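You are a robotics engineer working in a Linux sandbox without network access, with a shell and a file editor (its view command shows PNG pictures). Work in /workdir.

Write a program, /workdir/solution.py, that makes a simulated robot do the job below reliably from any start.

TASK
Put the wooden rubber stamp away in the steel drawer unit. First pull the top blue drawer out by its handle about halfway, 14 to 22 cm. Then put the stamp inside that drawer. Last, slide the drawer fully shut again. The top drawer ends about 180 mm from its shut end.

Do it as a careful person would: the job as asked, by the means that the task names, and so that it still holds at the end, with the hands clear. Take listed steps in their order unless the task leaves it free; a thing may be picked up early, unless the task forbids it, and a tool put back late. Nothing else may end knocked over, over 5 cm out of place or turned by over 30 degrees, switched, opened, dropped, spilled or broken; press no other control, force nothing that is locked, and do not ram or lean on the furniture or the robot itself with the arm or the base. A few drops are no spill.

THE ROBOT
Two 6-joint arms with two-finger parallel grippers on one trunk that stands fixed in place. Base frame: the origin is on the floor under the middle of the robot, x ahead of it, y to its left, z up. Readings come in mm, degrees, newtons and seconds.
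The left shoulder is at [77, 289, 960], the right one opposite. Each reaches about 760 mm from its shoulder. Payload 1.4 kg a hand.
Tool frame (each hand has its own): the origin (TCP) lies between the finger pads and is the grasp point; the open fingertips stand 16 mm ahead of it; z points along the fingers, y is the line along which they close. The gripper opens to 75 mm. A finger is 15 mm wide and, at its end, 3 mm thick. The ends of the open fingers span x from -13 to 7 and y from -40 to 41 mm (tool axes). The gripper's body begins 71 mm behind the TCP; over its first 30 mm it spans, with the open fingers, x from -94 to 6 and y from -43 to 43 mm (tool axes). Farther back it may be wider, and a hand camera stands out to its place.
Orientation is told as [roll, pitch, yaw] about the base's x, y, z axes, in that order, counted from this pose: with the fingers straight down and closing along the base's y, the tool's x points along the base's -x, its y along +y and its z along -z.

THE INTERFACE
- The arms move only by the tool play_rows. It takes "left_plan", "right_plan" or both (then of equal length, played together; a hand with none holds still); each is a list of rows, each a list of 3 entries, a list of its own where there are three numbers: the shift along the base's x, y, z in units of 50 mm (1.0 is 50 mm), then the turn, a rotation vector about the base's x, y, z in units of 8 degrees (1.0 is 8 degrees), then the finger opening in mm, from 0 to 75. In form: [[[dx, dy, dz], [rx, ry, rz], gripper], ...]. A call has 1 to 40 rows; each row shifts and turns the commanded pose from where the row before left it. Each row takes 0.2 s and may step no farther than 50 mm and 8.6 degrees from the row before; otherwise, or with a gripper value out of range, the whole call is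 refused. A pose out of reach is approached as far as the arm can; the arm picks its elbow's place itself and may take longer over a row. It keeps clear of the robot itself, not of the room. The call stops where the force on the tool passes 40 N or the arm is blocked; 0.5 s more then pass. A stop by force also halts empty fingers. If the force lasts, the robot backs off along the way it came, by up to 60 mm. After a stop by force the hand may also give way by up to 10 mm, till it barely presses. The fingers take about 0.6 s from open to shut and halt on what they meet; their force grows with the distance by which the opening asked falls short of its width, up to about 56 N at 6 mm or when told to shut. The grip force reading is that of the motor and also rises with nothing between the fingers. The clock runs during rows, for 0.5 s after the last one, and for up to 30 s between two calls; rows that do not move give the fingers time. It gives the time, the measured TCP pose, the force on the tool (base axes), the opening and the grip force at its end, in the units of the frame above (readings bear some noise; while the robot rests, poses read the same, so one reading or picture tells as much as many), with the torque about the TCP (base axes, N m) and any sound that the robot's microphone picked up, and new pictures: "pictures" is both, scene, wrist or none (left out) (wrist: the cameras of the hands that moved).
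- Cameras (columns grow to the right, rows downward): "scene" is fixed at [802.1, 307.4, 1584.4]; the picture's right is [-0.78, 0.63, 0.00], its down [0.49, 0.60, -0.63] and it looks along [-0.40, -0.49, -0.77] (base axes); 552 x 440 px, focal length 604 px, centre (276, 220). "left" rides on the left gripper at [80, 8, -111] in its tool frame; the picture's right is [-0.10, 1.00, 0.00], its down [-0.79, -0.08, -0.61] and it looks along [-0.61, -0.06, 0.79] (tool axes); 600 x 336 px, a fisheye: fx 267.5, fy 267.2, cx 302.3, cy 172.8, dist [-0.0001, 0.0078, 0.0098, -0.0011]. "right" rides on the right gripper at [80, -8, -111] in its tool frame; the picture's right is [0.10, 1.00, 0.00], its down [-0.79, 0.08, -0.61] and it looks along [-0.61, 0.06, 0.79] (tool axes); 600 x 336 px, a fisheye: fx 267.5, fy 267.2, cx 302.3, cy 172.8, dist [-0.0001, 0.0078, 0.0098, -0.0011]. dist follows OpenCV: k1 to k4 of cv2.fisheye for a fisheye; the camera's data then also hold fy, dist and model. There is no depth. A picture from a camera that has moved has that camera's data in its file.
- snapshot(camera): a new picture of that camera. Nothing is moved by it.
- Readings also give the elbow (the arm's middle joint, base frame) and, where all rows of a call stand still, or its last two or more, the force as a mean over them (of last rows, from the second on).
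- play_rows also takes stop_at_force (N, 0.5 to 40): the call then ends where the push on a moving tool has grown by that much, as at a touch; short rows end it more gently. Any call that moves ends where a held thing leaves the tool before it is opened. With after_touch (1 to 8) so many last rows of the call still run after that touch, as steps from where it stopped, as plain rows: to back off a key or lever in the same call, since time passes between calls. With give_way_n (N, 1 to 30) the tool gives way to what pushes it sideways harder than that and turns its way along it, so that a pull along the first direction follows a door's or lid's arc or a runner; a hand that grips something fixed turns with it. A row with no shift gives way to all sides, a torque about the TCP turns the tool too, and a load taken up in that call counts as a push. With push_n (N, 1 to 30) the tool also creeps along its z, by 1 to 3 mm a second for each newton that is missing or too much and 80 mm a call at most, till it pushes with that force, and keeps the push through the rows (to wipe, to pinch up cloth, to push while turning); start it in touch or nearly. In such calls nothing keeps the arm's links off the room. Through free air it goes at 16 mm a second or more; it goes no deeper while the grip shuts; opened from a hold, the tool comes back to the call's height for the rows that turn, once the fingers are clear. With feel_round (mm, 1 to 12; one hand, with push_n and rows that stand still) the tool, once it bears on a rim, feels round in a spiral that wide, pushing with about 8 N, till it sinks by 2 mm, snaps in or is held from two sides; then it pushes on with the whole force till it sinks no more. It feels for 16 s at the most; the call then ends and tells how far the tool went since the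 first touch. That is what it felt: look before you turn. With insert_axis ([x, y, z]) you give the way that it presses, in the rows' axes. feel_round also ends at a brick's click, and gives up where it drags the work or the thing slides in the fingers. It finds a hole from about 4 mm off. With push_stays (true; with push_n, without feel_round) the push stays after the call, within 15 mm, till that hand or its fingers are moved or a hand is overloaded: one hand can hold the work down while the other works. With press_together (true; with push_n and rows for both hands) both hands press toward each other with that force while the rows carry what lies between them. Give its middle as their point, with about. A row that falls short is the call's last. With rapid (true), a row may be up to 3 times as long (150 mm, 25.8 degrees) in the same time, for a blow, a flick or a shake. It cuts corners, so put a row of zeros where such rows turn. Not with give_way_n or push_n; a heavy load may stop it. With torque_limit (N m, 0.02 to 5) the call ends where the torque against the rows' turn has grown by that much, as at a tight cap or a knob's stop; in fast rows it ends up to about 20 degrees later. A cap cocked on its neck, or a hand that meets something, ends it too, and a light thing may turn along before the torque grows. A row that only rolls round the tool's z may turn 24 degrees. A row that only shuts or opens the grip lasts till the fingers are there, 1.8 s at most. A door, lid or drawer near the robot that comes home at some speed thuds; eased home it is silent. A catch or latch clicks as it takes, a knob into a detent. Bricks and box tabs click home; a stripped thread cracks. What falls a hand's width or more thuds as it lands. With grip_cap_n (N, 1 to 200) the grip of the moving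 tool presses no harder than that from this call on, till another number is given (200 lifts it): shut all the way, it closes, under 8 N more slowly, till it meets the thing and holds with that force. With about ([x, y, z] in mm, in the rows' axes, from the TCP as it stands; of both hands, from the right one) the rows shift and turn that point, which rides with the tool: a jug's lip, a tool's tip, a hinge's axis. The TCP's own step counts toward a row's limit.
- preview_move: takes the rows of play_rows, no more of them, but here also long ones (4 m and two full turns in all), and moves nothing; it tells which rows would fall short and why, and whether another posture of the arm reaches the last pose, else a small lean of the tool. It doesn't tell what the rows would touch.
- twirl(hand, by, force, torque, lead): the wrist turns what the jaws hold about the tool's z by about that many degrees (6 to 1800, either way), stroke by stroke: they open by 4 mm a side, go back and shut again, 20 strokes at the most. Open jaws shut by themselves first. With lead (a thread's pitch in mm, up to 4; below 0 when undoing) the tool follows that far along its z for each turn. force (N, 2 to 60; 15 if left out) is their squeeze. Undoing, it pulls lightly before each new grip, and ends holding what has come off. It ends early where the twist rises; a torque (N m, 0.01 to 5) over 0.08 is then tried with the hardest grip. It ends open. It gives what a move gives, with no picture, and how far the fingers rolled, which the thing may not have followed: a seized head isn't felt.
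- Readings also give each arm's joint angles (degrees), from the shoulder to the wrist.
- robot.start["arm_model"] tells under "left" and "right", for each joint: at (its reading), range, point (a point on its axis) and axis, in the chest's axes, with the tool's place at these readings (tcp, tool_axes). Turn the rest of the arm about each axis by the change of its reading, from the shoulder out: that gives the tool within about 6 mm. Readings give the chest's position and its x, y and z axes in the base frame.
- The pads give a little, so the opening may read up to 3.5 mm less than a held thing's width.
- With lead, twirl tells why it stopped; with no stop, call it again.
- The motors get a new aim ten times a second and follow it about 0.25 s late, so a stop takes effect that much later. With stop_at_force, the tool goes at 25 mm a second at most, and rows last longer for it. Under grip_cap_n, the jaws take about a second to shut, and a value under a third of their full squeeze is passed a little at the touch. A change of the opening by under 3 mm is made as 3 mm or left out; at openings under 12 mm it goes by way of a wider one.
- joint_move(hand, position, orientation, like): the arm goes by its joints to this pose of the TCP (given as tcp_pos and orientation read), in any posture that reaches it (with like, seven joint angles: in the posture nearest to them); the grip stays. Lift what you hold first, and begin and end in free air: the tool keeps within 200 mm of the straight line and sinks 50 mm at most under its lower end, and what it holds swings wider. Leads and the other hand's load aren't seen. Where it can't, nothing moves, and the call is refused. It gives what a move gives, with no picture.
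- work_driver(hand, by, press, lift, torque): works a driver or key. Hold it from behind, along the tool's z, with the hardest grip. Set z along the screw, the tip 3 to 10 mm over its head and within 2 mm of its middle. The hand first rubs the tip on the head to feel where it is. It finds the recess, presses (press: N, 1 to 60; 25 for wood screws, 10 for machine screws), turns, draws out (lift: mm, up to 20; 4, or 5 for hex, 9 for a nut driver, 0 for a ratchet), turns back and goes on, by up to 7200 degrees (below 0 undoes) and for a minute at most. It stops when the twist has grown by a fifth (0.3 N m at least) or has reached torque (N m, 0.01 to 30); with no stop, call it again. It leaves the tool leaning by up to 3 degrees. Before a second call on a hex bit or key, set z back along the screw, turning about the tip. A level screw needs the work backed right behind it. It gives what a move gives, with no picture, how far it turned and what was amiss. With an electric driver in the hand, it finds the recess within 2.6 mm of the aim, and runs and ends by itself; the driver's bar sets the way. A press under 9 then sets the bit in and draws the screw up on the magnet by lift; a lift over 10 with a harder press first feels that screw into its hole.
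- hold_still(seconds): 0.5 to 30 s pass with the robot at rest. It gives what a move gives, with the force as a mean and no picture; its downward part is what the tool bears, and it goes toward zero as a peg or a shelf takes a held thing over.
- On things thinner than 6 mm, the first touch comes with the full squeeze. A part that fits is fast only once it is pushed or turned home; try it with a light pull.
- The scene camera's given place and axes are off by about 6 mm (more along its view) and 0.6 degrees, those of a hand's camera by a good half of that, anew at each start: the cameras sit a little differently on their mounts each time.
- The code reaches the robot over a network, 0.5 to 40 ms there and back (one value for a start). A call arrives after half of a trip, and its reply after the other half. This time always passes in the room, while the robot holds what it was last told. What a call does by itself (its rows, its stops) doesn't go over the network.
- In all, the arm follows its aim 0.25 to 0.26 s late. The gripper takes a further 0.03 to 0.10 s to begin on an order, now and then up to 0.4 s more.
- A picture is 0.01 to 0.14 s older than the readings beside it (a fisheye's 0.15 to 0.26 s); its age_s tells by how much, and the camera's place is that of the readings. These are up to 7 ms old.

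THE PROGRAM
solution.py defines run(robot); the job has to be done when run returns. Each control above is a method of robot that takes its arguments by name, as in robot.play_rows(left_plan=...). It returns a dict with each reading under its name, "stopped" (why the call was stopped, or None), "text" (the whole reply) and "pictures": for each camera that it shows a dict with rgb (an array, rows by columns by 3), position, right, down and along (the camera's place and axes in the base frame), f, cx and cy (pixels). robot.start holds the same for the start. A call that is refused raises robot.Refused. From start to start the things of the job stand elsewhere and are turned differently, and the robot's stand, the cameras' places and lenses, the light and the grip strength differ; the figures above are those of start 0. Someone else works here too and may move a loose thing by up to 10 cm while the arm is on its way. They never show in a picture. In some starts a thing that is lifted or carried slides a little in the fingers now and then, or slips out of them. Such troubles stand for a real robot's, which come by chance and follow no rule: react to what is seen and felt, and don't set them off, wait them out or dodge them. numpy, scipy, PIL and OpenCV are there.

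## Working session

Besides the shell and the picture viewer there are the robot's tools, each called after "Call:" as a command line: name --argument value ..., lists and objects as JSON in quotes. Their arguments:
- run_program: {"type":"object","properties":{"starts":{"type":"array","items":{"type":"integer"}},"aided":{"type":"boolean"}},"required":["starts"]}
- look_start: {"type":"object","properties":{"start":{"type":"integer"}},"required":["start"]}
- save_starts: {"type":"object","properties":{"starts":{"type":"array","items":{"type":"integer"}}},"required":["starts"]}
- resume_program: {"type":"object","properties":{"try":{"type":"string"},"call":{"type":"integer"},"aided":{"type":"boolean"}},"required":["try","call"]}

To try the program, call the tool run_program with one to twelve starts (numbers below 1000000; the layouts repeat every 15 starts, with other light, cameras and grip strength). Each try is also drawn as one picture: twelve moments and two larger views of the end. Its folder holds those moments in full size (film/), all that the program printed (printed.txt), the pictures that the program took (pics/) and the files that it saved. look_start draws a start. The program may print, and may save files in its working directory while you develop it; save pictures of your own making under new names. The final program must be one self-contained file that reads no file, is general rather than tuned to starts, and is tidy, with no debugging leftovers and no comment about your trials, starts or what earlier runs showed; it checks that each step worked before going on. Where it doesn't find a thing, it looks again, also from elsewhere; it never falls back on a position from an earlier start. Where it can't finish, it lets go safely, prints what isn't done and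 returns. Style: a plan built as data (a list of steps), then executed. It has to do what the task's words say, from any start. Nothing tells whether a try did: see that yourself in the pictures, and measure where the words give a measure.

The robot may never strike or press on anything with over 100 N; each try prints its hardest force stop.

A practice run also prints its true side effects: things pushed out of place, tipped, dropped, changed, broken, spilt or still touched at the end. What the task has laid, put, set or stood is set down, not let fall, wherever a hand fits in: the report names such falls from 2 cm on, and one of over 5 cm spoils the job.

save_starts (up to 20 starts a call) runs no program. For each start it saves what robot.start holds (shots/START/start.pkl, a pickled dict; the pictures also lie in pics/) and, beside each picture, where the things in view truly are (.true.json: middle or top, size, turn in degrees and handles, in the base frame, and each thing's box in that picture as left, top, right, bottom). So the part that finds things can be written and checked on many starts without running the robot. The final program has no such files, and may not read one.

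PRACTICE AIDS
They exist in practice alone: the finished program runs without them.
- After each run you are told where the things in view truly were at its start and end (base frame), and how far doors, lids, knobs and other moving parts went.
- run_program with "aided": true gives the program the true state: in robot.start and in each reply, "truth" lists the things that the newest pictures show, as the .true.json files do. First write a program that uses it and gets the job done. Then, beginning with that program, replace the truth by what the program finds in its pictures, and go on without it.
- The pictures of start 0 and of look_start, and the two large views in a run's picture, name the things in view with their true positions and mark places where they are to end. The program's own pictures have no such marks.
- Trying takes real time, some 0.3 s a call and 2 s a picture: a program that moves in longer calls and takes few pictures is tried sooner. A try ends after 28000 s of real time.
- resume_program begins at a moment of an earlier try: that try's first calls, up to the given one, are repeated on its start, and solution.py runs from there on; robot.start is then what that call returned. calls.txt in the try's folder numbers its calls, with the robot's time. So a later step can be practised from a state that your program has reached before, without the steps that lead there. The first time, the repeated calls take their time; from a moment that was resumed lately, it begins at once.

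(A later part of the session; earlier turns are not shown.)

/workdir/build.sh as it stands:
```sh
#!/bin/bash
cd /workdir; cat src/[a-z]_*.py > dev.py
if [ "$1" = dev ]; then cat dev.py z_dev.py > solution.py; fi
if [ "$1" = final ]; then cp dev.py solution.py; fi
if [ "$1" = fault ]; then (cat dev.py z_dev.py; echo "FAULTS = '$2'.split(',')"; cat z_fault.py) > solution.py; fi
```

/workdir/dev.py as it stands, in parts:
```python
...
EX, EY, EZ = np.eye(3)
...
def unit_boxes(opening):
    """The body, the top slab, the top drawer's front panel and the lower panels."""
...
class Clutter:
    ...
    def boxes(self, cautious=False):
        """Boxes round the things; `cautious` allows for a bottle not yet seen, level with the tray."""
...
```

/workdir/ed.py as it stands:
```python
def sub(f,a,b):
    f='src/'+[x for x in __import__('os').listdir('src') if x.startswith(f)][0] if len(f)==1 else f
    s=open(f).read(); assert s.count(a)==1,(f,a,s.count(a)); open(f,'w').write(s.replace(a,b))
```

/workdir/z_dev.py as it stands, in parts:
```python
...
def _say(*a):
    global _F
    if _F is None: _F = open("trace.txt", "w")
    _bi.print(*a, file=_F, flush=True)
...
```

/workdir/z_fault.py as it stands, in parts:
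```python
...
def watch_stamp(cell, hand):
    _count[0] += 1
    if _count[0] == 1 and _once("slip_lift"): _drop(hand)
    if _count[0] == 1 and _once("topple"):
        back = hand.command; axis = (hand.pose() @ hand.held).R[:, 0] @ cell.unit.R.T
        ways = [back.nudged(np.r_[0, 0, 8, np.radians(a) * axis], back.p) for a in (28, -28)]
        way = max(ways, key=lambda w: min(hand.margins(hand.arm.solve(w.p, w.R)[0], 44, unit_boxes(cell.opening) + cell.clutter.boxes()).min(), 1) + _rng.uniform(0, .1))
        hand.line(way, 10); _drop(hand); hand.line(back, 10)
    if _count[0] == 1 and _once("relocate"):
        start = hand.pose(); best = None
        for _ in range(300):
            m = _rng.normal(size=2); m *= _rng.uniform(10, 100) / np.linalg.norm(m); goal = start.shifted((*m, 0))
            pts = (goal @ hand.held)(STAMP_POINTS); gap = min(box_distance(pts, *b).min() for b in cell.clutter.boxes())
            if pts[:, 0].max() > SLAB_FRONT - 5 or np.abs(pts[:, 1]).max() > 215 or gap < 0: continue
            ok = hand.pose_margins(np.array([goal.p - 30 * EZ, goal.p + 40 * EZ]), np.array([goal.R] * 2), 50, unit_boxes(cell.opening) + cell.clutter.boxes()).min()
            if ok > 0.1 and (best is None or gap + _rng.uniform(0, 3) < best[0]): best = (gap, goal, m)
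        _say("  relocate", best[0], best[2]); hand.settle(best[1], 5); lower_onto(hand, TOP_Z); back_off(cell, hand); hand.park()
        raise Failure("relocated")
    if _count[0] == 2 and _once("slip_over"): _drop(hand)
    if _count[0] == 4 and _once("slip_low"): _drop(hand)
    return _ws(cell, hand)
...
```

Call:
run_program --starts '[39,9,2,3,1,13,14,11,8,17]' --aided true

```text
start 39: the program ran to its end; ended at 66 s after 38 calls; force stops 0; side effects: stamp is still touched; picture: runs/038_start39/film.png
truly, at the start (base frame, mm): top drawer middle [563.0, -97.0, 593.0], slid to 0.0 (shut 0.0, open 360.0); rubber stamp middle [585.0, -229.0, 784.0], turned 77.0 degrees; red reject tray middle [654.0, -364.0, 780.0], turned -135.0 degrees; spray bottle trigger middle [759.0, -221.0, 970.0], turned to -0.0 degrees (shut 0.0, open 20.0); spray bottle middle [785.0, -247.0, 880.0], turned -45.0 degrees
truly, at the end (base frame, mm): top drawer middle [435.0, 32.0, 593.0], slid to 182.0 (shut 0.0, open 360.0); rubber stamp middle [580.0, -231.0, 806.0], turned 76.0 degrees; top drawer top [486.0, -20.0, 545.0], turned -135.0 degrees; red reject tray middle [654.0, -364.0, 780.0], turned -135.0 degrees; spray bottle middle [785.0, -247.0, 880.0], turned -45.0 degrees; spray bottle trigger middle [759.0, -221.0, 970.0], turned to -0.0 degrees (shut 0.0, open 20.0); handle cover middle [486.0, -34.0, 546.0], turned -45.0 degrees; handle cover middle [536.0, 16.0, 546.0], turned -45.0 degrees; handle cover middle [585.0, 65.0, 546.0], turned -45.0 degrees; trim ring middle [373.0, 37.0, 551.0], turned -135.0 degrees; trim ring middle [433.0, 97.0, 551.0], turned -135.0 degrees; middle drawer middle [560.0, -93.0, 392.0], slid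 to 0.0 (shut 0.0, open 360.0)
truly, parts that move: top drawer slides from 0 (shut) to 360 (open) mm: 0 at the start, 0 to 182 on the way, 182 at the end; spray bottle trigger turns from 0 (shut) to 20 (open) degrees: -0 at the start, -0 to -0 on the way, -0 at the end; middle drawer slides from 0 (shut) to 360 (open) mm: 0 at the start, 0 to 0 on the way, 0 at the end; kitchen scale tare button slides from 0 (shut) to 2 (open) mm: -0 at the start, -0 to -0 on the way, -0 at the end
fault: relocate
Traceback (most recent call last):
  File "solution.py", line 1960, in run
    _run(_Spy(robot))
    ~~~~^^^^^^^^^^^^^
  File "solution.py", line 1869, in run
    undone = work_through(cell, PLAN)
  File "solution.py", line 1859, in work_through
    attempt(cell, step.goal, step.act)
    ~~~~~~~^^^^^^^^^^^^^^^^^^^^^^^^^^^
  File "solution.py", line 1847, in attempt
    return act(cell)
  File "solution.py", line 1765, in stow_stamp
    watch_stamp(cell, hand)
    ~~~~~~~~~~~^^^^^^^^^^^^
  File "solution.py", line 2003, in watch_stamp
    _say("  relocate", best[0], best[2]); hand.settle(best[1], 5); lower_onto(hand, TOP_Z); back_off(cell, hand); hand.park()
                       ~~~~^^^
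TypeError: 'NoneType' object is not subscriptable

start 9: the program ran to its end; ended at 70 s after 40 calls; force stops 0; side effects: stamp is still touched; picture: runs/038_start9/film.png
truly, at the start (base frame, mm): top drawer middle [563.0, -97.0, 593.0], slid to 0.0 (shut 0.0, open 360.0); rubber stamp middle [586.0, -229.0, 784.0], turned 77.0 degrees
truly, at the end (base frame, mm): top drawer middle [435.0, 32.0, 593.0], slid to 181.4 (shut 0.0, open 360.0); rubber stamp middle [586.0, -230.0, 816.0], turned 77.0 degrees; top drawer top [487.0, -20.0, 545.0], turned -135.0 degrees; red reject tray middle [654.0, -364.0, 780.0], turned -135.0 degrees; spray bottle middle [785.0, -247.0, 880.0], turned -45.0 degrees; spray bottle trigger middle [759.0, -221.0, 970.0], turned to -0.0 degrees (shut 0.0, open 20.0); handle cover middle [487.0, -34.0, 546.0], turned -45.0 degrees; handle cover middle [536.0, 16.0, 546.0], turned -45.0 degrees; handle cover middle [586.0, 65.0, 546.0], turned -45.0 degrees; trim ring middle [374.0, 36.0, 551.0], turned -135.0 degrees
truly, parts that move: top drawer slides from 0 (shut) to 360 (open) mm: 0 at the start, 0 to 181.5 on the way, 181.4 at the end; middle drawer slides from 0 (shut) to 360 (open) mm: 0 at the start, 0 to 0 on the way, 0 at the end; spray bottle trigger turns from 0 (shut) to 20 (open) degrees: -0 at the start, -0 to -0 on the way, -0 at the end; kitchen scale tare button slides from 0 (shut) to 2 (open) mm: -0 at the start, -0 to -0 on the way, -0 at the end
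fault: relocate
Traceback (most recent call last):
  File "solution.py", line 1960, in run
    _run(_Spy(robot))
    ~~~~^^^^^^^^^^^^^
  File "solution.py", line 1869, in run
    undone = work_through(cell, PLAN)
  File "solution.py", line 1859, in work_through
    attempt(cell, step.goal, step.act)
    ~~~~~~~^^^^^^^^^^^^^^^^^^^^^^^^^^^
  File "solution.py", line 1847, in attempt
    return act(cell)
  File "solution.py", line 1765, in stow_stamp
    watch_stamp(cell, hand)
    ~~~~~~~~~~~^^^^^^^^^^^^
  File "solution.py", line 2003, in watch_stamp
    _say("  relocate", best[0], best[2]); hand.settle(best[1], 5); lower_onto(hand, TOP_Z); back_off(cell, hand); hand.park()
                       ~~~~^^^
TypeError: 'NoneType' object is not subscriptable

start 2: the program ran to its end; ended at 68 s after 39 calls; force stops 0; side effects: stamp is still touched; picture: runs/038_start2/film.png
truly, at the start (base frame, mm): top drawer middle [556.0, 104.0, 593.0], slid to 0.0 (shut 0.0, open 360.0); rubber stamp middle [621.0, 198.0, 784.0], turned -60.0 degrees; spray bottle trigger middle [623.0, 418.0, 970.0], turned to -0.0 degrees (shut 0.0, open 20.0); kitchen scale tare button middle [416.0, 480.0, 769.0], slid to -0.0 (shut 0.0, open 2.0); spray bottle middle [649.0, 444.0, 880.0], turned 45.0 degrees
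truly, at the end (base frame, mm): top drawer middle [427.0, -25.0, 593.0], slid to 182.7 (shut 0.0, open 360.0); rubber stamp middle [621.0, 197.0, 819.0], turned -61.0 degrees; top drawer top [479.0, 27.0, 545.0], turned -45.0 degrees; red reject tray middle [765.0, 313.0, 780.0], turned -45.0 degrees; spray bottle middle [649.0, 444.0, 880.0], turned 45.0 degrees; spray bottle trigger middle [623.0, 418.0, 970.0], turned to -0.0 degrees (shut 0.0, open 20.0); handle cover middle [493.0, 26.0, 546.0], turned 45.0 degrees; handle cover middle [443.0, 76.0, 546.0], turned 45.0 degrees; handle cover middle [394.0, 125.0, 546.0], turned 45.0 degrees; kitchen scale middle [438.0, 580.0, 759.0], turned -45.0 degrees; trim ring middle [362.0, -26.0, 551.0], turned -45.0 degrees; trim ring middle [422.0, -87.0, 551.0], turned -45.0 degrees
truly, parts that move: top drawer slides from 0 (shut) to 360 (open) mm: 0 at the start, 0 to 182.7 on the way, 182.7 at the end; spray bottle trigger turns from 0 (shut) to 20 (open) degrees: -0 at the start, -0 to -0 on the way, -0 at the end; kitchen scale tare button slides from 0 (shut) to 2 (open) mm: -0 at the start, -0 to -0 on the way, -0 at the end; belt stop button slides from 0 (shut) to 4 (open) mm: -0 at the start, -0 to -0 on the way, -0 at the end; belt start button slides from 0 (shut) to 4 (open) mm: -0 at the start, -0 to -0 on the way, -0 at the end; belt speed dial turns from 0 (shut) to 180 (open) degrees: 0 at the start, 0 to 0 on the way, 0 at the end; middle drawer slides from 0 (shut) to 360 (open) mm: 0 at the start, 0 to 0 on the way, 0 at the end
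fault: relocate
Traceback (most recent call last):
  File "solution.py", line 1960, in run
    _run(_Spy(robot))
    ~~~~^^^^^^^^^^^^^
  File "solution.py", line 1869, in run
    undone = work_through(cell, PLAN)
  File "solution.py", line 1859, in work_through
    attempt(cell, step.goal, step.act)
    ~~~~~~~^^^^^^^^^^^^^^^^^^^^^^^^^^^
  File "solution.py", line 1847, in attempt
    return act(cell)
  File "solution.py", line 1765, in stow_stamp
    watch_stamp(cell, hand)
    ~~~~~~~~~~~^^^^^^^^^^^^
  File "solution.py", line 2003, in watch_stamp
    _say("  relocate", best[0], best[2]); hand.settle(best[1], 5); lower_onto(hand, TOP_Z); back_off(cell, hand); hand.park()
                       ~~~~^^^
TypeError: 'NoneType' object is not subscriptable

start 3: the program ran to its end; ended at 64 s after 36 calls; force stops 0; side effects: stamp is still touched; picture: runs/038_start3/film.png
truly, at the start (base frame, mm): top drawer middle [528.0, -203.0, 593.0], slid to 0.0 (shut 0.0, open 360.0); rubber stamp middle [456.0, -364.0, 784.0], turned 73.0 degrees; red reject tray middle [612.0, -477.0, 780.0], turned -135.0 degrees; spray bottle trigger middle [717.0, -334.0, 970.0], turned to -0.0 degrees (shut 0.0, open 20.0)
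truly, at the end (base frame, mm): top drawer middle [399.0, -74.0, 593.0], slid to 182.0 (shut 0.0, open 360.0); rubber stamp middle [455.0, -362.0, 811.0], turned 73.0 degrees; top drawer top [451.0, -126.0, 545.0], turned -135.0 degrees; red reject tray middle [612.0, -477.0, 780.0], turned -135.0 degrees; spray bottle middle [743.0, -360.0, 880.0], turned -45.0 degrees; spray bottle trigger middle [717.0, -334.0, 970.0], turned to -0.0 degrees (shut 0.0, open 20.0); handle cover middle [451.0, -140.0, 546.0], turned -45.0 degrees; handle cover middle [500.0, -90.0, 546.0], turned -45.0 degrees; trim ring middle [338.0, -69.0, 551.0], turned -135.0 degrees; handle cover middle [550.0, -41.0, 546.0], turned -45.0 degrees
truly, parts that move: top drawer slides from 0 (shut) to 360 (open) mm: 0 at the start, 0 to 182 on the way, 182 at the end; spray bottle trigger turns from 0 (shut) to 20 (open) degrees: -0 at the start, -0 to -0 on the way, -0 at the end; middle drawer slides from 0 (shut) to 360 (open) mm: 0 at the start, 0 to 0 on the way, 0 at the end
fault: relocate
Traceback (most recent call last):
  File "solution.py", line 1960, in run
    _run(_Spy(robot))
    ~~~~^^^^^^^^^^^^^
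  File "solution.py", line 1869, in run
    undone = work_through(cell, PLAN)
  File "solution.py", line 1859, in work_through
    attempt(cell, step.goal, step.act)
    ~~~~~~~^^^^^^^^^^^^^^^^^^^^^^^^^^^
  File "solution.py", line 1847, in attempt
    return act(cell)
  File "solution.py", line 1765, in stow_stamp
    watch_stamp(cell, hand)
    ~~~~~~~~~~~^^^^^^^^^^^^
  File "solution.py", line 2003, in watch_stamp
    _say("  relocate", best[0], best[2]); hand.settle(best[1], 5); lower_onto(hand, TOP_Z); back_off(cell, hand); hand.park()
                       ~~~~^^^
TypeError: 'NoneType' object is not subscriptable

start 1: the program ran to its end; ended at 73 s after 47 calls; force stops 0; side effects: stamp is still touched; picture: runs/038_start1/film.png
truly, at the start (base frame, mm): top drawer middle [617.0, 30.0, 593.0], slid to 0.0 (shut 0.0, open 360.0); rubber stamp middle [584.0, -84.0, 784.0], turned 114.0 degrees; spray bottle trigger middle [737.0, 205.0, 970.0], turned to -0.0 degrees (shut 0.0, open 20.0); spray bottle middle [774.0, 205.0, 880.0], turned 0.0 degrees; red reject tray middle [764.0, 30.0, 780.0], turned -90.0 degrees
truly, at the end (base frame, mm): top drawer middle [438.0, 30.0, 593.0], slid to 178.4 (shut 0.0, open 360.0); rubber stamp middle [581.0, -86.0, 814.0], turned 114.0 degrees; top drawer top [512.0, 30.0, 545.0], turned -90.0 degrees; red reject tray middle [764.0, 30.0, 780.0], turned -90.0 degrees; handle cover middle [521.0, 20.0, 546.0], turned 0.0 degrees; handle cover middle [521.0, 90.0, 546.0], turned 0.0 degrees; trim ring middle [392.0, -10.0, 551.0], turned -90.0 degrees; spray bottle middle [774.0, 205.0, 880.0], turned 0.0 degrees; spray bottle trigger middle [737.0, 205.0, 970.0], turned to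 -0.0 degrees (shut 0.0, open 20.0); trim ring middle [392.0, 75.0, 551.0], turned -90.0 degrees; handle cover middle [521.0, 160.0, 546.0], turned 0.0 degrees; trim ring middle [392.0, 160.0, 551.0], turned -90.0 degrees
truly, parts that move: top drawer slides from 0 (shut) to 360 (open) mm: 0 at the start, 0 to 178.4 on the way, 178.4 at the end; spray bottle trigger turns from 0 (shut) to 20 (open) degrees: -0 at the start, -0 to -0 on the way, -0 at the end; middle drawer slides from 0 (shut) to 360 (open) mm: 0 at the start, 0 to 0 on the way, 0 at the end
fault: relocate
Traceback (most recent call last):
  File "solution.py", line 1960, in run
    _run(_Spy(robot))
    ~~~~^^^^^^^^^^^^^
  File "solution.py", line 1869, in run
    undone = work_through(cell, PLAN)
  File "solution.py", line 1859, in work_through
    attempt(cell, step.goal, step.act)
    ~~~~~~~^^^^^^^^^^^^^^^^^^^^^^^^^^^
  File "solution.py", line 1847, in attempt
    return act(cell)
  File "solution.py", line 1765, in stow_stamp
    watch_stamp(cell, hand)
    ~~~~~~~~~~~^^^^^^^^^^^^
  File "solution.py", line 2003, in watch_stamp
    _say("  relocate", best[0], best[2]); hand.settle(best[1], 5); lower_onto(hand, TOP_Z); back_off(cell, hand); hand.park()
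                       ~~~~^^^
TypeError: 'NoneType' object is not subscriptable

start 13: the program ran to its end; ended at 78 s after 51 calls; force stops 0; side effects: stamp is still touched; picture: runs/038_start13/film.png
truly, at the start (base frame, mm): top drawer middle [617.0, -70.0, 593.0], slid to 0.0 (shut 0.0, open 360.0); rubber stamp middle [621.0, -100.0, 784.0], turned -95.0 degrees
truly, at the end (base frame, mm): top drawer middle [436.0, -70.0, 593.0], slid to 180.5 (shut 0.0, open 360.0); rubber stamp middle [618.0, -102.0, 810.0], turned -96.0 degrees; red reject tray middle [826.0, -70.0, 780.0], turned -90.0 degrees; spray bottle middle [837.0, 105.0, 880.0], turned 0.0 degrees; spray bottle trigger middle [800.0, 105.0, 970.0], turned to -0.0 degrees (shut 0.0, open 20.0); middle drawer middle [612.0, -70.0, 392.0], slid to 0.0 (shut 0.0, open 360.0)
truly, parts that move: top drawer slides from 0 (shut) to 360 (open) mm: 0 at the start, 0 to 180.5 on the way, 180.5 at the end; middle drawer slides from 0 (shut) to 360 (open) mm: 0 at the start, 0 to 0 on the way, 0 at the end; spray bottle trigger turns from 0 (shut) to 20 (open) degrees: -0 at the start, -0 to -0 on the way, -0 at the end
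fault: relocate
Traceback (most recent call last):
  File "solution.py", line 1960, in run
    _run(_Spy(robot))
    ~~~~^^^^^^^^^^^^^
  File "solution.py", line 1869, in run
    undone = work_through(cell, PLAN)
  File "solution.py", line 1859, in work_through
    attempt(cell, step.goal, step.act)
    ~~~~~~~^^^^^^^^^^^^^^^^^^^^^^^^^^^
  File "solution.py", line 1847, in attempt
    return act(cell)
  File "solution.py", line 1765, in stow_stamp
    watch_stamp(cell, hand)
    ~~~~~~~~~~~^^^^^^^^^^^^
  File "solution.py", line 2003, in watch_stamp
    _say("  relocate", best[0], best[2]); hand.settle(best[1], 5); lower_onto(hand, TOP_Z); back_off(cell, hand); hand.park()
                       ~~~~^^^
TypeError: 'NoneType' object is not subscriptable

start 14: the program ran to its end; ended at 64 s after 38 calls; force stops 0; side effects: stamp is still touched; picture: runs/038_start14/film.png
truly, at the start (base frame, mm): top drawer middle [563.0, -167.0, 593.0], slid to 0.0 (shut 0.0, open 360.0); rubber stamp middle [634.0, -151.0, 784.0], turned 86.0 degrees
truly, at the end (base frame, mm): top drawer middle [435.0, -39.0, 593.0], slid to 180.9 (shut 0.0, open 360.0); rubber stamp middle [631.0, -150.0, 808.0], turned 86.0 degrees; top drawer top [487.0, -91.0, 545.0], turned -135.0 degrees; red reject tray middle [723.0, -327.0, 780.0], turned -135.0 degrees; spray bottle middle [854.0, -210.0, 880.0], turned -45.0 degrees; spray bottle trigger middle [828.0, -184.0, 970.0], turned to -0.0 degrees (shut 0.0, open 20.0); handle cover middle [536.0, -56.0, 546.0], turned -45.0 degrees; handle cover middle [586.0, -6.0, 546.0], turned -45.0 degrees; handle cover middle [487.0, -105.0, 546.0], turned -45.0 degrees; trim ring middle [434.0, 25.0,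 551.0], turned -135.0 degrees; trim ring middle [494.0, 86.0, 551.0], turned -135.0 degrees; trim ring middle [374.0, -35.0, 551.0], turned -135.0 degrees; kitchen scale middle [1039.0, -49.0, 759.0], turned -135.0 degrees; middle drawer middle [560.0, -164.0, 392.0], slid to 0.0 (shut 0.0, open 360.0)
truly, parts that move: top drawer slides from 0 (shut) to 360 (open) mm: 0 at the start, 0 to 180.9 on the way, 180.9 at the end; middle drawer slides from 0 (shut) to 360 (open) mm: 0 at the start, 0 to 0 on the way, 0 at the end; spray bottle trigger turns from 0 (shut) to 20 (open) degrees: -0 at the start, -0 to -0 on the way, -0 at the end
fault: relocate
Traceback (most recent call last):
  File "solution.py", line 1960, in run
    _run(_Spy(robot))
    ~~~~^^^^^^^^^^^^^
  File "solution.py", line 1869, in run
    undone = work_through(cell, PLAN)
  File "solution.py", line 1859, in work_through
    attempt(cell, step.goal, step.act)
    ~~~~~~~^^^^^^^^^^^^^^^^^^^^^^^^^^^
  File "solution.py", line 1847, in attempt
    return act(cell)
  File "solution.py", line 1765, in stow_stamp
    watch_stamp(cell, hand)
    ~~~~~~~~~~~^^^^^^^^^^^^
  File "solution.py", line 2003, in watch_stamp
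    _say("  relocate", best[0], best[2]); hand.settle(best[1], 5); lower_onto(hand, TOP_Z); back_off(cell, hand); hand.park()
                       ~~~~^^^
TypeError: 'NoneType' object is not subscriptable

start 11: the program ran to its end; ended at 61 s after 34 calls; force stops 0; side effects: stamp is still touched; picture: runs/038_start11/film.png
truly, at the start (base frame, mm): top drawer middle [280.0, -467.0, 593.0], slid to 0.0 (shut 0.0, open 360.0); rubber stamp middle [282.0, -448.0, 784.0], turned -4.0 degrees; spray bottle trigger middle [455.0, -612.0, 970.0], turned to -0.0 degrees (shut 0.0, open 20.0); red reject tray middle [280.0, -638.0, 780.0], turned -180.0 degrees; spray bottle middle [455.0, -648.0, 880.0], turned -90.0 degrees
truly, at the end (base frame, mm): top drawer middle [280.0, -281.0, 593.0], slid to 185.3 (shut 0.0, open 360.0); rubber stamp middle [282.0, -446.0, 820.0], turned -3.0 degrees; top drawer top [280.0, -355.0, 545.0], turned -180.0 degrees; red reject tray middle [280.0, -638.0, 780.0], turned -180.0 degrees; spray bottle middle [455.0, -648.0, 880.0], turned -90.0 degrees; spray bottle trigger middle [455.0, -612.0, 970.0], turned to -0.0 degrees (shut 0.0, open 20.0); handle cover middle [270.0, -364.0, 546.0], turned -90.0 degrees; handle cover middle [340.0, -364.0, 546.0], turned -90.0 degrees; handle cover middle [410.0, -364.0, 546.0], turned -90.0 degrees; trim ring middle [240.0, -235.0, 551.0], turned -180.0 degrees; trim ring middle [325.0, -235.0, 551.0], turned -180.0 degrees; trim ring middle [410.0, -235.0, 551.0], turned 180.0 degrees; middle drawer middle [280.0, -462.0, 392.0], slid to 0.0 (shut 0.0, open 360.0)
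truly, parts that move: top drawer slides from 0 (shut) to 360 (open) mm: 0 at the start, 0 to 185.3 on the way, 185.3 at the end; spray bottle trigger turns from 0 (shut) to 20 (open) degrees: -0 at the start, -0 to -0 on the way, -0 at the end; middle drawer slides from 0 (shut) to 360 (open) mm: 0 at the start, 0 to 0 on the way, 0 at the end
fault: relocate
Traceback (most recent call last):
  File "solution.py", line 1960, in run
    _run(_Spy(robot))
    ~~~~^^^^^^^^^^^^^
  File "solution.py", line 1869, in run
    undone = work_through(cell, PLAN)
  File "solution.py", line 1859, in work_through
    attempt(cell, step.goal, step.act)
    ~~~~~~~^^^^^^^^^^^^^^^^^^^^^^^^^^^
  File "solution.py", line 1847, in attempt
    return act(cell)
  File "solution.py", line 1765, in stow_stamp
    watch_stamp(cell, hand)
    ~~~~~~~~~~~^^^^^^^^^^^^
  File "solution.py", line 2003, in watch_stamp
    _say("  relocate", best[0], best[2]); hand.settle(best[1], 5); lower_onto(hand, TOP_Z); back_off(cell, hand); hand.park()
                       ~~~~^^^
TypeError: 'NoneType' object is not subscriptable

start 8: the program ran to its end; ended at 68 s after 37 calls; force stops 0; side effects: stamp is still touched; picture: runs/038_start8/film.png
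truly, at the start (base frame, mm): top drawer middle [528.0, -203.0, 593.0], slid to 0.0 (shut 0.0, open 360.0); rubber stamp middle [619.0, -179.0, 784.0], turned 143.0 degrees
truly, at the end (base frame, mm): top drawer middle [400.0, -75.0, 593.0], slid to 181.2 (shut 0.0, open 360.0); rubber stamp middle [618.0, -179.0, 814.0], turned 143.0 degrees; top drawer top [452.0, -126.0, 545.0], turned -135.0 degrees; red reject tray middle [730.0, -404.0, 780.0], turned -135.0 degrees; spray bottle middle [861.0, -288.0, 880.0], turned -45.0 degrees; spray bottle trigger middle [835.0, -262.0, 970.0], turned to -0.0 degrees (shut 0.0, open 20.0); kitchen scale tare button middle [904.0, -63.0, 769.0], slid to -0.0 (shut 0.0, open 2.0); handle cover middle [501.0, -91.0, 546.0], turned -45.0 degrees; handle cover middle [550.0, -41.0, 546.0], turned -45.0 degrees; handle cover middle [451.0, -140.0, 546.0], turned -45.0 degrees; trim ring middle [399.0, -10.0, 551.0], turned -135.0 degrees; trim ring middle [459.0, 50.0, 551.0], turned -135.0 degrees; kitchen scale middle [1004.0, -85.0, 759.0], turned -135.0 degrees; trim ring middle [339.0, -70.0, 551.0], turned -135.0 degrees; middle drawer middle [525.0, -199.0, 392.0], slid to 0.0 (shut 0.0, open 360.0)
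truly, parts that move: top drawer slides from 0 (shut) to 360 (open) mm: 0 at the start, 0 to 181.2 on the way, 181.2 at the end; middle drawer slides from 0 (shut) to 360 (open) mm: 0 at the start, 0 to 0 on the way, 0 at the end; spray bottle trigger turns from 0 (shut) to 20 (open) degrees: -0 at the start, -0 to -0 on the way, -0 at the end; kitchen scale tare button slides from 0 (shut) to 2 (open) mm: -0 at the start, -0 to -0 on the way, -0 at the end
fault: relocate
Traceback (most recent call last):
  File "solution.py", line 1960, in run
    _run(_Spy(robot))
    ~~~~^^^^^^^^^^^^^
  File "solution.py", line 1869, in run
    undone = work_through(cell, PLAN)
  File "solution.py", line 1859, in work_through
    attempt(cell, step.goal, step.act)
    ~~~~~~~^^^^^^^^^^^^^^^^^^^^^^^^^^^
  File "solution.py", line 1847, in attempt
    return act(cell)
  File "solution.py", line 1765, in stow_stamp
    watch_stamp(cell, hand)
    ~~~~~~~~~~~^^^^^^^^^^^^
  File "solution.py", line 2003, in watch_stamp
    _say("  relocate", best[0], best[2]); hand.settle(best[1], 5); lower_onto(hand, TOP_Z); back_off(cell, hand); hand.park()
                       ~~~~^^^
TypeError: 'NoneType' object is not subscriptable

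start 17: the program ran to its end; ended at 64 s after 36 calls; force stops 0; side effects: stamp is still touched; picture: runs/038_start17/film.png
truly, at the start (base frame, mm): top drawer middle [556.0, 104.0, 593.0], slid to 0.0 (shut 0.0, open 360.0); rubber stamp middle [621.0, 198.0, 784.0], turned -60.0 degrees; kitchen scale tare button middle [416.0, 480.0, 769.0], slid to -0.0 (shut 0.0, open 2.0); spray bottle trigger middle [623.0, 418.0, 970.0], turned to -0.0 degrees (shut 0.0, open 20.0); spray bottle middle [649.0, 444.0, 880.0], turned 45.0 degrees; kitchen scale middle [438.0, 580.0, 759.0], turned -45.0 degrees; red reject tray middle [765.0, 313.0, 780.0], turned -45.0 degrees
truly, at the end (base frame, mm): top drawer middle [427.0, -25.0, 593.0], slid to 182.8 (shut 0.0, open 360.0); rubber stamp middle [621.0, 199.0, 810.0], turned -60.0 degrees; top drawer top [479.0, 27.0, 545.0], turned -45.0 degrees; red reject tray middle [765.0, 313.0, 780.0], turned -45.0 degrees; spray bottle middle [649.0, 444.0, 880.0], turned 45.0 degrees; spray bottle trigger middle [623.0, 418.0, 970.0], turned to -0.0 degrees (shut 0.0, open 20.0); handle cover middle [493.0, 26.0, 546.0], turned 45.0 degrees; handle cover middle [443.0, 76.0, 546.0], turned 45.0 degrees; handle cover middle [394.0, 125.0, 546.0], turned 45.0 degrees; kitchen scale middle [438.0, 580.0, 759.0], turned -45.0 degrees; middle drawer middle [553.0, 101.0, 392.0], slid to 0.0 (shut 0.0, open 360.0)
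truly, parts that move: top drawer slides from 0 (shut) to 360 (open) mm: 0 at the start, 0 to 182.8 on the way, 182.8 at the end; kitchen scale tare button slides from 0 (shut) to 2 (open) mm: -0 at the start, -0 to -0 on the way, -0 at the end; spray bottle trigger turns from 0 (shut) to 20 (open) degrees: -0 at the start, -0 to -0 on the way, -0 at the end; belt stop button slides from 0 (shut) to 4 (open) mm: -0 at the start, -0 to -0 on the way, -0 at the end; belt start button slides from 0 (shut) to 4 (open) mm: -0 at the start, -0 to -0 on the way, -0 at the end; belt speed dial turns from 0 (shut) to 180 (open) degrees: 0 at the start, 0 to 0 on the way, 0 at the end; middle drawer slides from 0 (shut) to 360 (open) mm: 0 at the start, 0 to 0 on the way, 0 at the end
fault: relocate
Traceback (most recent call last):
  File "solution.py", line 1960, in run
    _run(_Spy(robot))
    ~~~~^^^^^^^^^^^^^
  File "solution.py", line 1869, in run
    undone = work_through(cell, PLAN)
  File "solution.py", line 1859, in work_through
    attempt(cell, step.goal, step.act)
    ~~~~~~~^^^^^^^^^^^^^^^^^^^^^^^^^^^
  File "solution.py", line 1847, in attempt
    return act(cell)
  File "solution.py", line 1765, in stow_stamp
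    watch_stamp(cell, hand)
    ~~~~~~~~~~~^^^^^^^^^^^^
  File "solution.py", line 2003, in watch_stamp
    _say("  relocate", best[0], best[2]); hand.settle(best[1], 5); lower_onto(hand, TOP_Z); back_off(cell, hand); hand.park()
                       ~~~~^^^
TypeError: 'NoneType' object is not subscriptable
```

```bash
cd /workdir && python - <<'E'
from ed import sub
sub('z_fault.py','np.array([goal.p - 30 * EZ, goal.p + 40 * EZ]), np.array([goal.R] * 2), 50, unit_boxes(cell.opening) + cell.clutter.boxes()).min()','np.array([goal.p - 30 * EZ, goal.p + 40 * EZ]), np.array([goal.R] * 2), 50, cell.clutter.boxes()).min()')
sub('z_fault.py','if ok > 0.1 and','if ok > 0.01 and')
sub('z_fault.py','''        _say("  relocate", best[0]''','''        best = best or (0, start, 0)
        _say("  relocate", best[0]''')
E
./build.sh fault relocate
```

```text
(no output)
```

Call:
run_program --starts '[39,9,2,3,1,13,14,11]' --aided true

```text
start 39: the program ran to its end; ended at 210 s after 119 calls; force stops 0; side effects: none; picture: runs/039_start39/film.png
truly, at the start (base frame, mm): top drawer middle [563.0, -97.0, 593.0], slid to 0.0 (shut 0.0, open 360.0); rubber stamp middle [585.0, -229.0, 784.0], turned 77.0 degrees; red reject tray middle [654.0, -364.0, 780.0], turned -135.0 degrees; spray bottle trigger middle [759.0, -221.0, 970.0], turned to -0.0 degrees (shut 0.0, open 20.0); spray bottle middle [785.0, -247.0, 880.0], turned -45.0 degrees
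truly, at the end (base frame, mm): top drawer middle [563.0, -97.0, 593.0], slid to -0.0 (shut 0.0, open 360.0); rubber stamp middle [435.0, -161.0, 584.0], turned 2.0 degrees; red reject tray middle [654.0, -364.0, 780.0], turned -135.0 degrees
truly, parts that move: top drawer slides from 0 (shut) to 360 (open) mm: 0 at the start, 0 to 181.4 on the way, -0 at the end; spray bottle trigger turns from 0 (shut) to 20 (open) degrees: -0 at the start, -0 to -0 on the way, -0 at the end; middle drawer slides from 0 (shut) to 360 (open) mm: 0 at the start, 0 to 0 on the way, 0 at the end; kitchen scale tare button slides from 0 (shut) to 2 (open) mm: -0 at the start, -0 to -0 on the way, -0 at the end
fault: relocate
put the stamp in the drawer: relocated
The stamp is in the top drawer, and the drawer is shut.

start 9: the program ran to its end; ended at 206 s after 116 calls; force stops 0; side effects: none; picture: runs/039_start9/film.png
truly, at the start (base frame, mm): top drawer middle [563.0, -97.0, 593.0], slid to 0.0 (shut 0.0, open 360.0); rubber stamp middle [586.0, -229.0, 784.0], turned 77.0 degrees
truly, at the end (base frame, mm): top drawer middle [563.0, -97.0, 593.0], slid to -0.0 (shut 0.0, open 360.0); rubber stamp middle [623.0, 26.0, 596.0], turned 166.0 degrees; red reject tray middle [654.0, -364.0, 780.0], turned -135.0 degrees
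truly, parts that move: top drawer slides from 0 (shut) to 360 (open) mm: 0 at the start, 0 to 181.9 on the way, -0 at the end; middle drawer slides from 0 (shut) to 360 (open) mm: 0 at the start, 0 to 0 on the way, 0 at the end; spray bottle trigger turns from 0 (shut) to 20 (open) degrees: -0 at the start, -0 to -0 on the way, -0 at the end; kitchen scale tare button slides from 0 (shut) to 2 (open) mm: -0 at the start, -0 to -0 on the way, -0 at the end
fault: relocate
put the stamp in the drawer: relocated
The stamp is in the top drawer, and the drawer is shut.

start 2: the program ran to its end; ended at 203 s after 117 calls; force stops 0; side effects: none; picture: runs/039_start2/film.png
truly, at the start (base frame, mm): top drawer middle [556.0, 104.0, 593.0], slid to 0.0 (shut 0.0, open 360.0); rubber stamp middle [621.0, 198.0, 784.0], turned -60.0 degrees; spray bottle trigger middle [623.0, 418.0, 970.0], turned to -0.0 degrees (shut 0.0, open 20.0); kitchen scale tare button middle [416.0, 480.0, 769.0], slid to -0.0 (shut 0.0, open 2.0); spray bottle middle [649.0, 444.0, 880.0], turned 45.0 degrees
truly, at the end (base frame, mm): top drawer middle [556.0, 104.0, 593.0], slid to -0.0 (shut 0.0, open 360.0); spray bottle trigger middle [623.0, 418.0, 970.0], turned to -0.0 degrees (shut 0.0, open 20.0); kitchen scale middle [438.0, 580.0, 759.0], turned -45.0 degrees; ink pad middle [321.0, 711.0, 758.0], turned -45.0 degrees; spray bottle middle [649.0, 444.0, 880.0], turned 45.0 degrees; belt stop button middle [568.0, 724.0, 813.0], slid to -0.0 (shut 0.0, open 4.0); belt start button middle [528.0, 763.0, 813.0], slid to -0.0 (shut 0.0, open 4.0)
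truly, parts that move: top drawer slides from 0 (shut) to 360 (open) mm: 0 at the start, 0 to 182.7 on the way, -0 at the end; spray bottle trigger turns from 0 (shut) to 20 (open) degrees: -0 at the start, -0 to -0 on the way, -0 at the end; kitchen scale tare button slides from 0 (shut) to 2 (open) mm: -0 at the start, -0 to -0 on the way, -0 at the end; belt stop button slides from 0 (shut) to 4 (open) mm: -0 at the start, -0 to -0 on the way, -0 at the end; belt start button slides from 0 (shut) to 4 (open) mm: -0 at the start, -0 to -0 on the way, -0 at the end; belt speed dial turns from 0 (shut) to 180 (open) degrees: 0 at the start, 0 to 0 on the way, 0 at the end; middle drawer slides from 0 (shut) to 360 (open) mm: 0 at the start, 0 to 0 on the way, 0 at the end
fault: relocate
put the stamp in the drawer: relocated
The stamp is in the top drawer, and the drawer is shut.

start 3: the program ran to its end; ended at 192 s after 116 calls; force stops 0; side effects: none; picture: runs/039_start3/film.png
truly, at the start (base frame, mm): top drawer middle [528.0, -203.0, 593.0], slid to 0.0 (shut 0.0, open 360.0); rubber stamp middle [456.0, -364.0, 784.0], turned 73.0 degrees; red reject tray middle [612.0, -477.0, 780.0], turned -135.0 degrees; spray bottle trigger middle [717.0, -334.0, 970.0], turned to -0.0 degrees (shut 0.0, open 20.0)
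truly, at the end (base frame, mm): top drawer middle [528.0, -203.0, 593.0], slid to -0.0 (shut 0.0, open 360.0); rubber stamp middle [413.0, -255.0, 584.0], turned 177.0 degrees; red reject tray middle [612.0, -479.0, 780.0], turned -134.0 degrees; spray bottle trigger middle [717.0, -334.0, 970.0], turned to -0.0 degrees (shut 0.0, open 20.0)
truly, parts that move: top drawer slides from 0 (shut) to 360 (open) mm: 0 at the start, 0 to 181.6 on the way, -0 at the end; spray bottle trigger turns from 0 (shut) to 20 (open) degrees: -0 at the start, -0 to -0 on the way, -0 at the end; middle drawer slides from 0 (shut) to 360 (open) mm: 0 at the start, 0 to 0 on the way, 0 at the end
fault: relocate
put the stamp in the drawer: relocated
The stamp is in the top drawer, and the drawer is shut.

start 1: the program ran to its end; ended at 223 s after 146 calls; force stops 0; side effects: none; picture: runs/039_start1/film.png
truly, at the start (base frame, mm): top drawer middle [617.0, 30.0, 593.0], slid to 0.0 (shut 0.0, open 360.0); rubber stamp middle [584.0, -84.0, 784.0], turned 114.0 degrees; spray bottle trigger middle [737.0, 205.0, 970.0], turned to -0.0 degrees (shut 0.0, open 20.0); spray bottle middle [774.0, 205.0, 880.0], turned 0.0 degrees; red reject tray middle [764.0, 30.0, 780.0], turned -90.0 degrees
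truly, at the end (base frame, mm): top drawer middle [617.0, 30.0, 593.0], slid to -0.0 (shut 0.0, open 360.0)
truly, parts that move: top drawer slides from 0 (shut) to 360 (open) mm: 0 at the start, 0 to 178.3 on the way, -0 at the end; spray bottle trigger turns from 0 (shut) to 20 (open) degrees: -0 at the start, -0 to -0 on the way, -0 at the end; middle drawer slides from 0 (shut) to 360 (open) mm: 0 at the start, 0 to 0 on the way, 0 at the end
fault: relocate
put the stamp in the drawer: relocated
The stamp is in the top drawer, and the drawer is shut.

start 13: the program ran to its end; ended at 239 s after 158 calls; force stops 0; side effects: none; picture: runs/039_start13/film.png
truly, at the start (base frame, mm): top drawer middle [617.0, -70.0, 593.0], slid to 0.0 (shut 0.0, open 360.0); rubber stamp middle [621.0, -100.0, 784.0], turned -95.0 degrees
truly, at the end (base frame, mm): top drawer middle [617.0, -70.0, 593.0], slid to -0.0 (shut 0.0, open 360.0); rubber stamp middle [590.0, -194.0, 584.0], turned -66.0 degrees
truly, parts that move: top drawer slides from 0 (shut) to 360 (open) mm: 0 at the start, 0 to 181.2 on the way, -0 at the end; middle drawer slides from 0 (shut) to 360 (open) mm: 0 at the start, 0 to 0 on the way, 0 at the end; spray bottle trigger turns from 0 (shut) to 20 (open) degrees: -0 at the start, -0 to -0 on the way, -0 at the end; kitchen scale tare button slides from 0 (shut) to 2 (open) mm: -0 at the start, -0 to -0 on the way, -0 at the end
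fault: relocate
put the stamp in the drawer: relocated
The stamp is in the top drawer, and the drawer is shut.

start 14: the program ran to its end; ended at 172 s after 114 calls; force stops 0; side effects: rubber stamp was let fall 3 cm into its place; picture: runs/039_start14/film.png
truly, at the start (base frame, mm): top drawer middle [563.0, -167.0, 593.0], slid to 0.0 (shut 0.0, open 360.0); rubber stamp middle [634.0, -151.0, 784.0], turned 86.0 degrees
truly, at the end (base frame, mm): top drawer middle [436.0, -40.0, 593.0], slid to 180.3 (shut 0.0, open 360.0); rubber stamp middle [695.0, -187.0, 761.0], turned 104.0 degrees; top drawer top [488.0, -92.0, 545.0], turned -135.0 degrees
truly, parts that move: top drawer slides from 0 (shut) to 360 (open) mm: 0 at the start, 0 to 180.3 on the way, 180.3 at the end; middle drawer slides from 0 (shut) to 360 (open) mm: 0 at the start, 0 to 0 on the way, 0 at the end; spray bottle trigger turns from 0 (shut) to 20 (open) degrees: -0 at the start, -0 to -0 on the way, -0 at the end
fault: relocate
put the stamp in the drawer: relocated
put the stamp in the drawer: neither hand can take the stamp to the drawer
put the stamp in the drawer: neither hand can take the stamp to the drawer
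put the stamp in the drawer: neither hand can take the stamp to the drawer
put the stamp in the drawer: neither hand can take the stamp to the drawer
Not done: put the stamp in the drawer; slide the drawer shut.

start 11: the program ran to its end; ended at 190 s after 112 calls; force stops 0; side effects: none; picture: runs/039_start11/film.png
truly, at the start (base frame, mm): top drawer middle [280.0, -467.0, 593.0], slid to 0.0 (shut 0.0, open 360.0); rubber stamp middle [282.0, -448.0, 784.0], turned -4.0 degrees; spray bottle trigger middle [455.0, -612.0, 970.0], turned to -0.0 degrees (shut 0.0, open 20.0); red reject tray middle [280.0, -638.0, 780.0], turned -180.0 degrees; spray bottle middle [455.0, -648.0, 880.0], turned -90.0 degrees
truly, at the end (base frame, mm): top drawer middle [280.0, -467.0, 593.0], slid to -0.0 (shut 0.0, open 360.0); rubber stamp middle [346.0, -423.0, 596.0], turned 89.0 degrees; spray bottle trigger middle [455.0, -612.0, 970.0], turned to -0.0 degrees (shut 0.0, open 20.0); spray bottle middle [455.0, -648.0, 880.0], turned -90.0 degrees; red reject tray middle [280.0, -638.0, 780.0], turned -180.0 degrees
truly, parts that move: top drawer slides from 0 (shut) to 360 (open) mm: 0 at the start, 0 to 183.9 on the way, -0 at the end; spray bottle trigger turns from 0 (shut) to 20 (open) degrees: -0 at the start, -0 to -0 on the way, -0 at the end; middle drawer slides from 0 (shut) to 360 (open) mm: 0 at the start, 0 to 0 on the way, 0 at the end; kitchen scale tare button slides from 0 (shut) to 2 (open) mm: -0 at the start, -0 to -0 on the way, -0 at the end
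fault: relocate
put the stamp in the drawer: relocated
The stamp is in the top drawer, and the drawer is shut.
```

```bash
cd /workdir && for s in 14; do grep -n -A42 "FAULT" runs/039_start$s/trace.txt | cut -c1-200; done; grep -E "relocate |plan_pick|thud|leant" runs/039*/trace.txt | cut -c1-170
```

```text
53:  FAULT relocate
54-  relocate 5.252647475676554 [-48.1  13.1]
55-39 r t67.0 at [-270.1  -49.4  816.1] lag [ 2.9 -0.3  2.5] 0.4d F [5.2 6.6 0.5] w 28.5 op 180.3  
56-40 r t68.7 at [-275.2  -53.6  829.2] lag [  5.1   1.9 -16.3] 2.0d F [ -7.2 -11.9  -2.5] w 28.5 op 180.3  
57-41 r t69.4 at [-277.5  -55.   827.9] lag [ 2.8  0.5 -8.2] 1.2d F [-3.9 -5.9 -0.7] w 28.5 op 180.3  
58-42 r t70.5 at [-278.   -54.8  826.1] lag [ 2.3  0.7 -6. ] 1.1d F [-2.8 -4.8 -0.9] w 28.5 op 180.3  
59-43 r t71.6 at [-278.   -55.2  825.2] lag [ 2.3  0.2 -2.9] 0.9d F [-1.6 -1.8 -0.5] w 28.5 op 180.3  
60-44 r t72.8 at [-278.3  -55.4  824. ] lag [ 2.   0.1 -0.1] 0.7d F [-1.3 -2.3 -0.3] w 28.5 op 180.3  
61-45 r t73.9 at [-278.1  -54.7  819.9] lag [ 2.2  0.8 -0.2] 0.6d F [3.7 3.7 1.1] w 28.5 op 180.3  
62-46 r t75.0 at [-278.1  -55.9  819.7] lag [ 2.2 -0.5  3.6] 0.4d F [-1.  -1.   1.7] w 28.5 op 180.3  
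63-47 r t76.3 at [-278.5  -56.3  816.6] lag [ 1.8 -0.8  4.5] 0.2d F [6.6 8.8 0.9] w 28.5 op 180.3  
64-48 r t77.4 at [-279.4  -56.9  815.7] lag [ 0.9 -1.5  7.6] 0.3d F [ 0.1 -0.9  1. ] w 28.5 op 180.3  
65-49 r t78.1 at [-278.9  -57.6  816.1] lag [ 0.5 -0.6  0.4] 0.1d F [ 1.7  1.4 -0.2] w 28.5 op 180.3  
66-50 r t79.2 at [-278.7  -57.6  815.8] lag [ 0.7 -0.7  0.1] 0.1d F [-0.7 -1.1  0.3] w 66.5 op 180.3  
67-51 r t80.7 at [-276.2  -56.7  846.5] lag [  2.5   0.9 -13.2] 1.1d F [-0.1  0.4 -2.8] w 66.5 op 180.3  
68-  route 0.0s
69-52 r t84.8 at [-206.1  375.1 1033.9] lag [-4.5 -3.3 -1.6] 0.5d F [-3.9 -2.2  1.8] w 66.5 op 180.3  
70-PRINT put the stamp in the drawer: relocated
71-53 r t85.6 at [-206.4  374.9 1033.9] lag [-0.3 -0.3  0. ] 0.1d F [ 2.8  0.1 -1.8] w 66.5 op 180.3  
72-54 r t86.3 at [-206.4  374.9 1033.9] lag [-0.3 -0.3  0. ] 0.1d F [ 1.6  0.2 -0.3] w 66.5 op 180.3  
73-  LOOK 55 True n30 s0.67 m0.00 op 185.1 true 180.3 shift [-6.1  3.2 16.6] twist [0.3 6.3 1. ] 0.6s
74-  STAMP right (array([-321.2,  -81.3,  760.8]), 'on its side', False, 0.77, 1.0) true [-287.1  -79.2  761. ] 0.3s
75-  plan_view ['right', (array([ 23.7, 147.7, 840. ]), 'z', [0.0, 0.0, -1.0], 'x', [-0.17, 0.98, 0.0])] 0.0s
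76-  route 0.0s
77-56 r t90.8 at [ 18.9 148.7 842.7] lag [-4.8  1.   2.7] 0.6d F [-0.1  0.6  1. ] w 66.5 op 180.3  
78-57 r t91.5 at [ 18.9 148.7 842.8] lag [-4.8  1.   2.8] 0.6d F [0.3 2.  0.9] w 66.5 op 180.3  
79-  LOOK 58 True n46 s0.69 m0.93 op 191.7 true 180.3 shift [8.8 3.9 9.1] twist [-2.9  0.7  2.9] 0.7s
80-  STAMP scene (array([-278. ,  -68.3,  761.2]), 'on its side', False, 0.91, 1.0) true [-287.1  -79.2  761. ] 0.2s
81-  plan_view None 0.0s
82-  plan_view None 0.0s
83-  plan_view ['right', (array([-198.5,   95.1,  880. ]), 'z', [0.04, -0.25, -0.97], 'x', [-0.17, 0.95, -0.26])] 0.0s
84-  plan_view ['right', (array([-198.5,   95.1,  880. ]), 'z', [0.04, -0.25, -0.97], 'x', [-0.17, 0.95, -0.26])] 0.0s
85-  route 1.5s
86-60 r t97.1 at [-197.2   93.7  883.6] lag [ 1.3 -1.5  3.6] 0.8d F [-1.  -1.  -0.6] w 66.5 op 180.3  
87-61 r t97.8 at [-197.2   93.7  883.4] lag [ 1.3 -1.4  3.4] 0.8d F [ 2.   2.3 -0.2] w 66.5 op 180.3  
88-  LOOK 62 True n65 s0.77 m0.92 op 191.7 true 180.3 shift [ 1.8 -6.9 -9.7] twist [-2.6 -0.3  3.3] 0.7s
89-  STAMP right (array([-282.3,  -74.1,  783.8]), 'standing', False, 0.57, 0.02) true [-287.1  -79.2  761. ] 0.7s
90-  plan_view ['right', (array([-171.3,   19.1,  880. ]), 'z', [-0.2, -0.17, -0.97], 'x', [0.74, 0.62, -0.26])] 0.0s
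91-  plan_view ['right', (array([-171.3,   19.1,  880. ]), 'z', [-0.2, -0.17, -0.97], 'x', [0.74, 0.62, -0.26])] 0.0s
92-  route 0.0s
93-63 r t102.1 at [-172.4   19.8  883.2] lag [-1.1  0.7  3.2] 0.4d F [ 0.6  1.8 -0.3] w 66.5 op 180.3  
94-64 r t102.8 at [-172.3   19.7  883.3] lag [-1.1  0.7  3.3] 0.4d F [ 1.1  1.7 -0.1] w 66.5 op 180.3  
95-  LOOK 65 True n59 s0.81 m0.00 op 191.7 true 180.3 shift [ 1.7 -2.4  5.4] twist [-2.3  1.5  2.8] 0.7s
runs/039_start1/trace.txt:  plan_pick ['right', ('z', [-0.5, -0.13, -0.86], 'x', [0.75, 0.43, -0.5])] 0.3s
runs/039_start1/trace.txt:  relocate 4.440617913549108 [-47.   49.3]
runs/039_start1/trace.txt:  plan_pick ['right', ('z', [-0.64, 0.0, -0.77], 'x', [0.77, -0.0, -0.64])] 0.3s
runs/039_start11/trace.txt:  plan_pick ['right', ('z', [-0.09, -0.15, -0.98], 'x', [0.49, 0.85, -0.17])] 1.2s
runs/039_start11/trace.txt:  relocate 16.392741039574986 [-50.9   0.7]
runs/039_start11/trace.txt:  plan_pick ['right', ('z', [-0.17, 0.0, -0.98], 'x', [0.98, -0.0, -0.17])] 0.3s
runs/039_start13/trace.txt:  plan_pick ['right', ('z', [-0.24, -0.14, -0.96], 'x', [-0.5, 0.87, 0.0])] 0.7s
runs/039_start13/trace.txt:  relocate 59.16451872761999 [-17.9  96.2]
runs/039_start13/trace.txt:  plan_pick ['right', ('z', [-0.42, 0.07, -0.9], 'x', [0.81, 0.47, -0.34])] 0.5s
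runs/039_start13/trace.txt:  plan_pick ['right', ('z', [-0.48, -0.28, -0.83], 'x', [0.43, 0.75, -0.5])] 0.5s
runs/039_start14/trace.txt:  plan_pick ['right', ('z', [-0.32, -0.56, -0.77], 'x', [0.38, 0.66, -0.64])] 0.2s
runs/039_start14/trace.txt:  relocate 5.252647475676554 [-48.1  13.1]
runs/039_start2/trace.txt:  plan_pick ['left', ('z', [-0.32, 0.56, -0.77], 'x', [0.38, -0.66, -0.64])] 0.3s
runs/039_start2/trace.txt:  relocate 13.811075474560369 [-57.4  28.1]
runs/039_start2/trace.txt:  plan_pick ['left', ('z', [-0.62, 0.28, -0.74], 'x', [0.77, -0.0, -0.64])] 0.3s
runs/039_start3/trace.txt:  plan_pick ['right', ('z', [0.0, 0.0, -1.0], 'x', [0.87, 0.5, 0.0])] 0.3s
runs/039_start3/trace.txt:  relocate 0.7809093775645692 [-64.4  15.9]
runs/039_start3/trace.txt:  plan_pick ['right', ('z', [-0.17, 0.0, -0.98], 'x', [0.98, -0.0, -0.17])] 0.3s
runs/039_start39/trace.txt:  plan_pick ['right', ('z', [-0.17, -0.14, -0.98], 'x', [0.98, -0.0, -0.17])] 0.3s
runs/039_start39/trace.txt:  relocate 2.498633024590845 [-12.9   1.6]
runs/039_start39/trace.txt:  plan_pick ['right', ('z', [-0.64, 0.0, -0.77], 'x', [0.77, -0.0, -0.64])] 0.3s
runs/039_start39/trace.txt:  plan_pick ['right', ('z', [-0.33, 0.09, -0.94], 'x', [-0.91, 0.24, 0.34])] 0.4s
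runs/039_start9/trace.txt:  plan_pick ['right', ('z', [-0.2, -0.09, -0.98], 'x', [0.95, -0.25, -0.17])] 0.3s
runs/039_start9/trace.txt:  relocate 0.5765365325361813 [-15.4   5. ]
runs/039_start9/trace.txt:  plan_pick ['right', ('z', [-0.64, 0.0, -0.77], 'x', [0.77, -0.0, -0.64])] 0.2s
```

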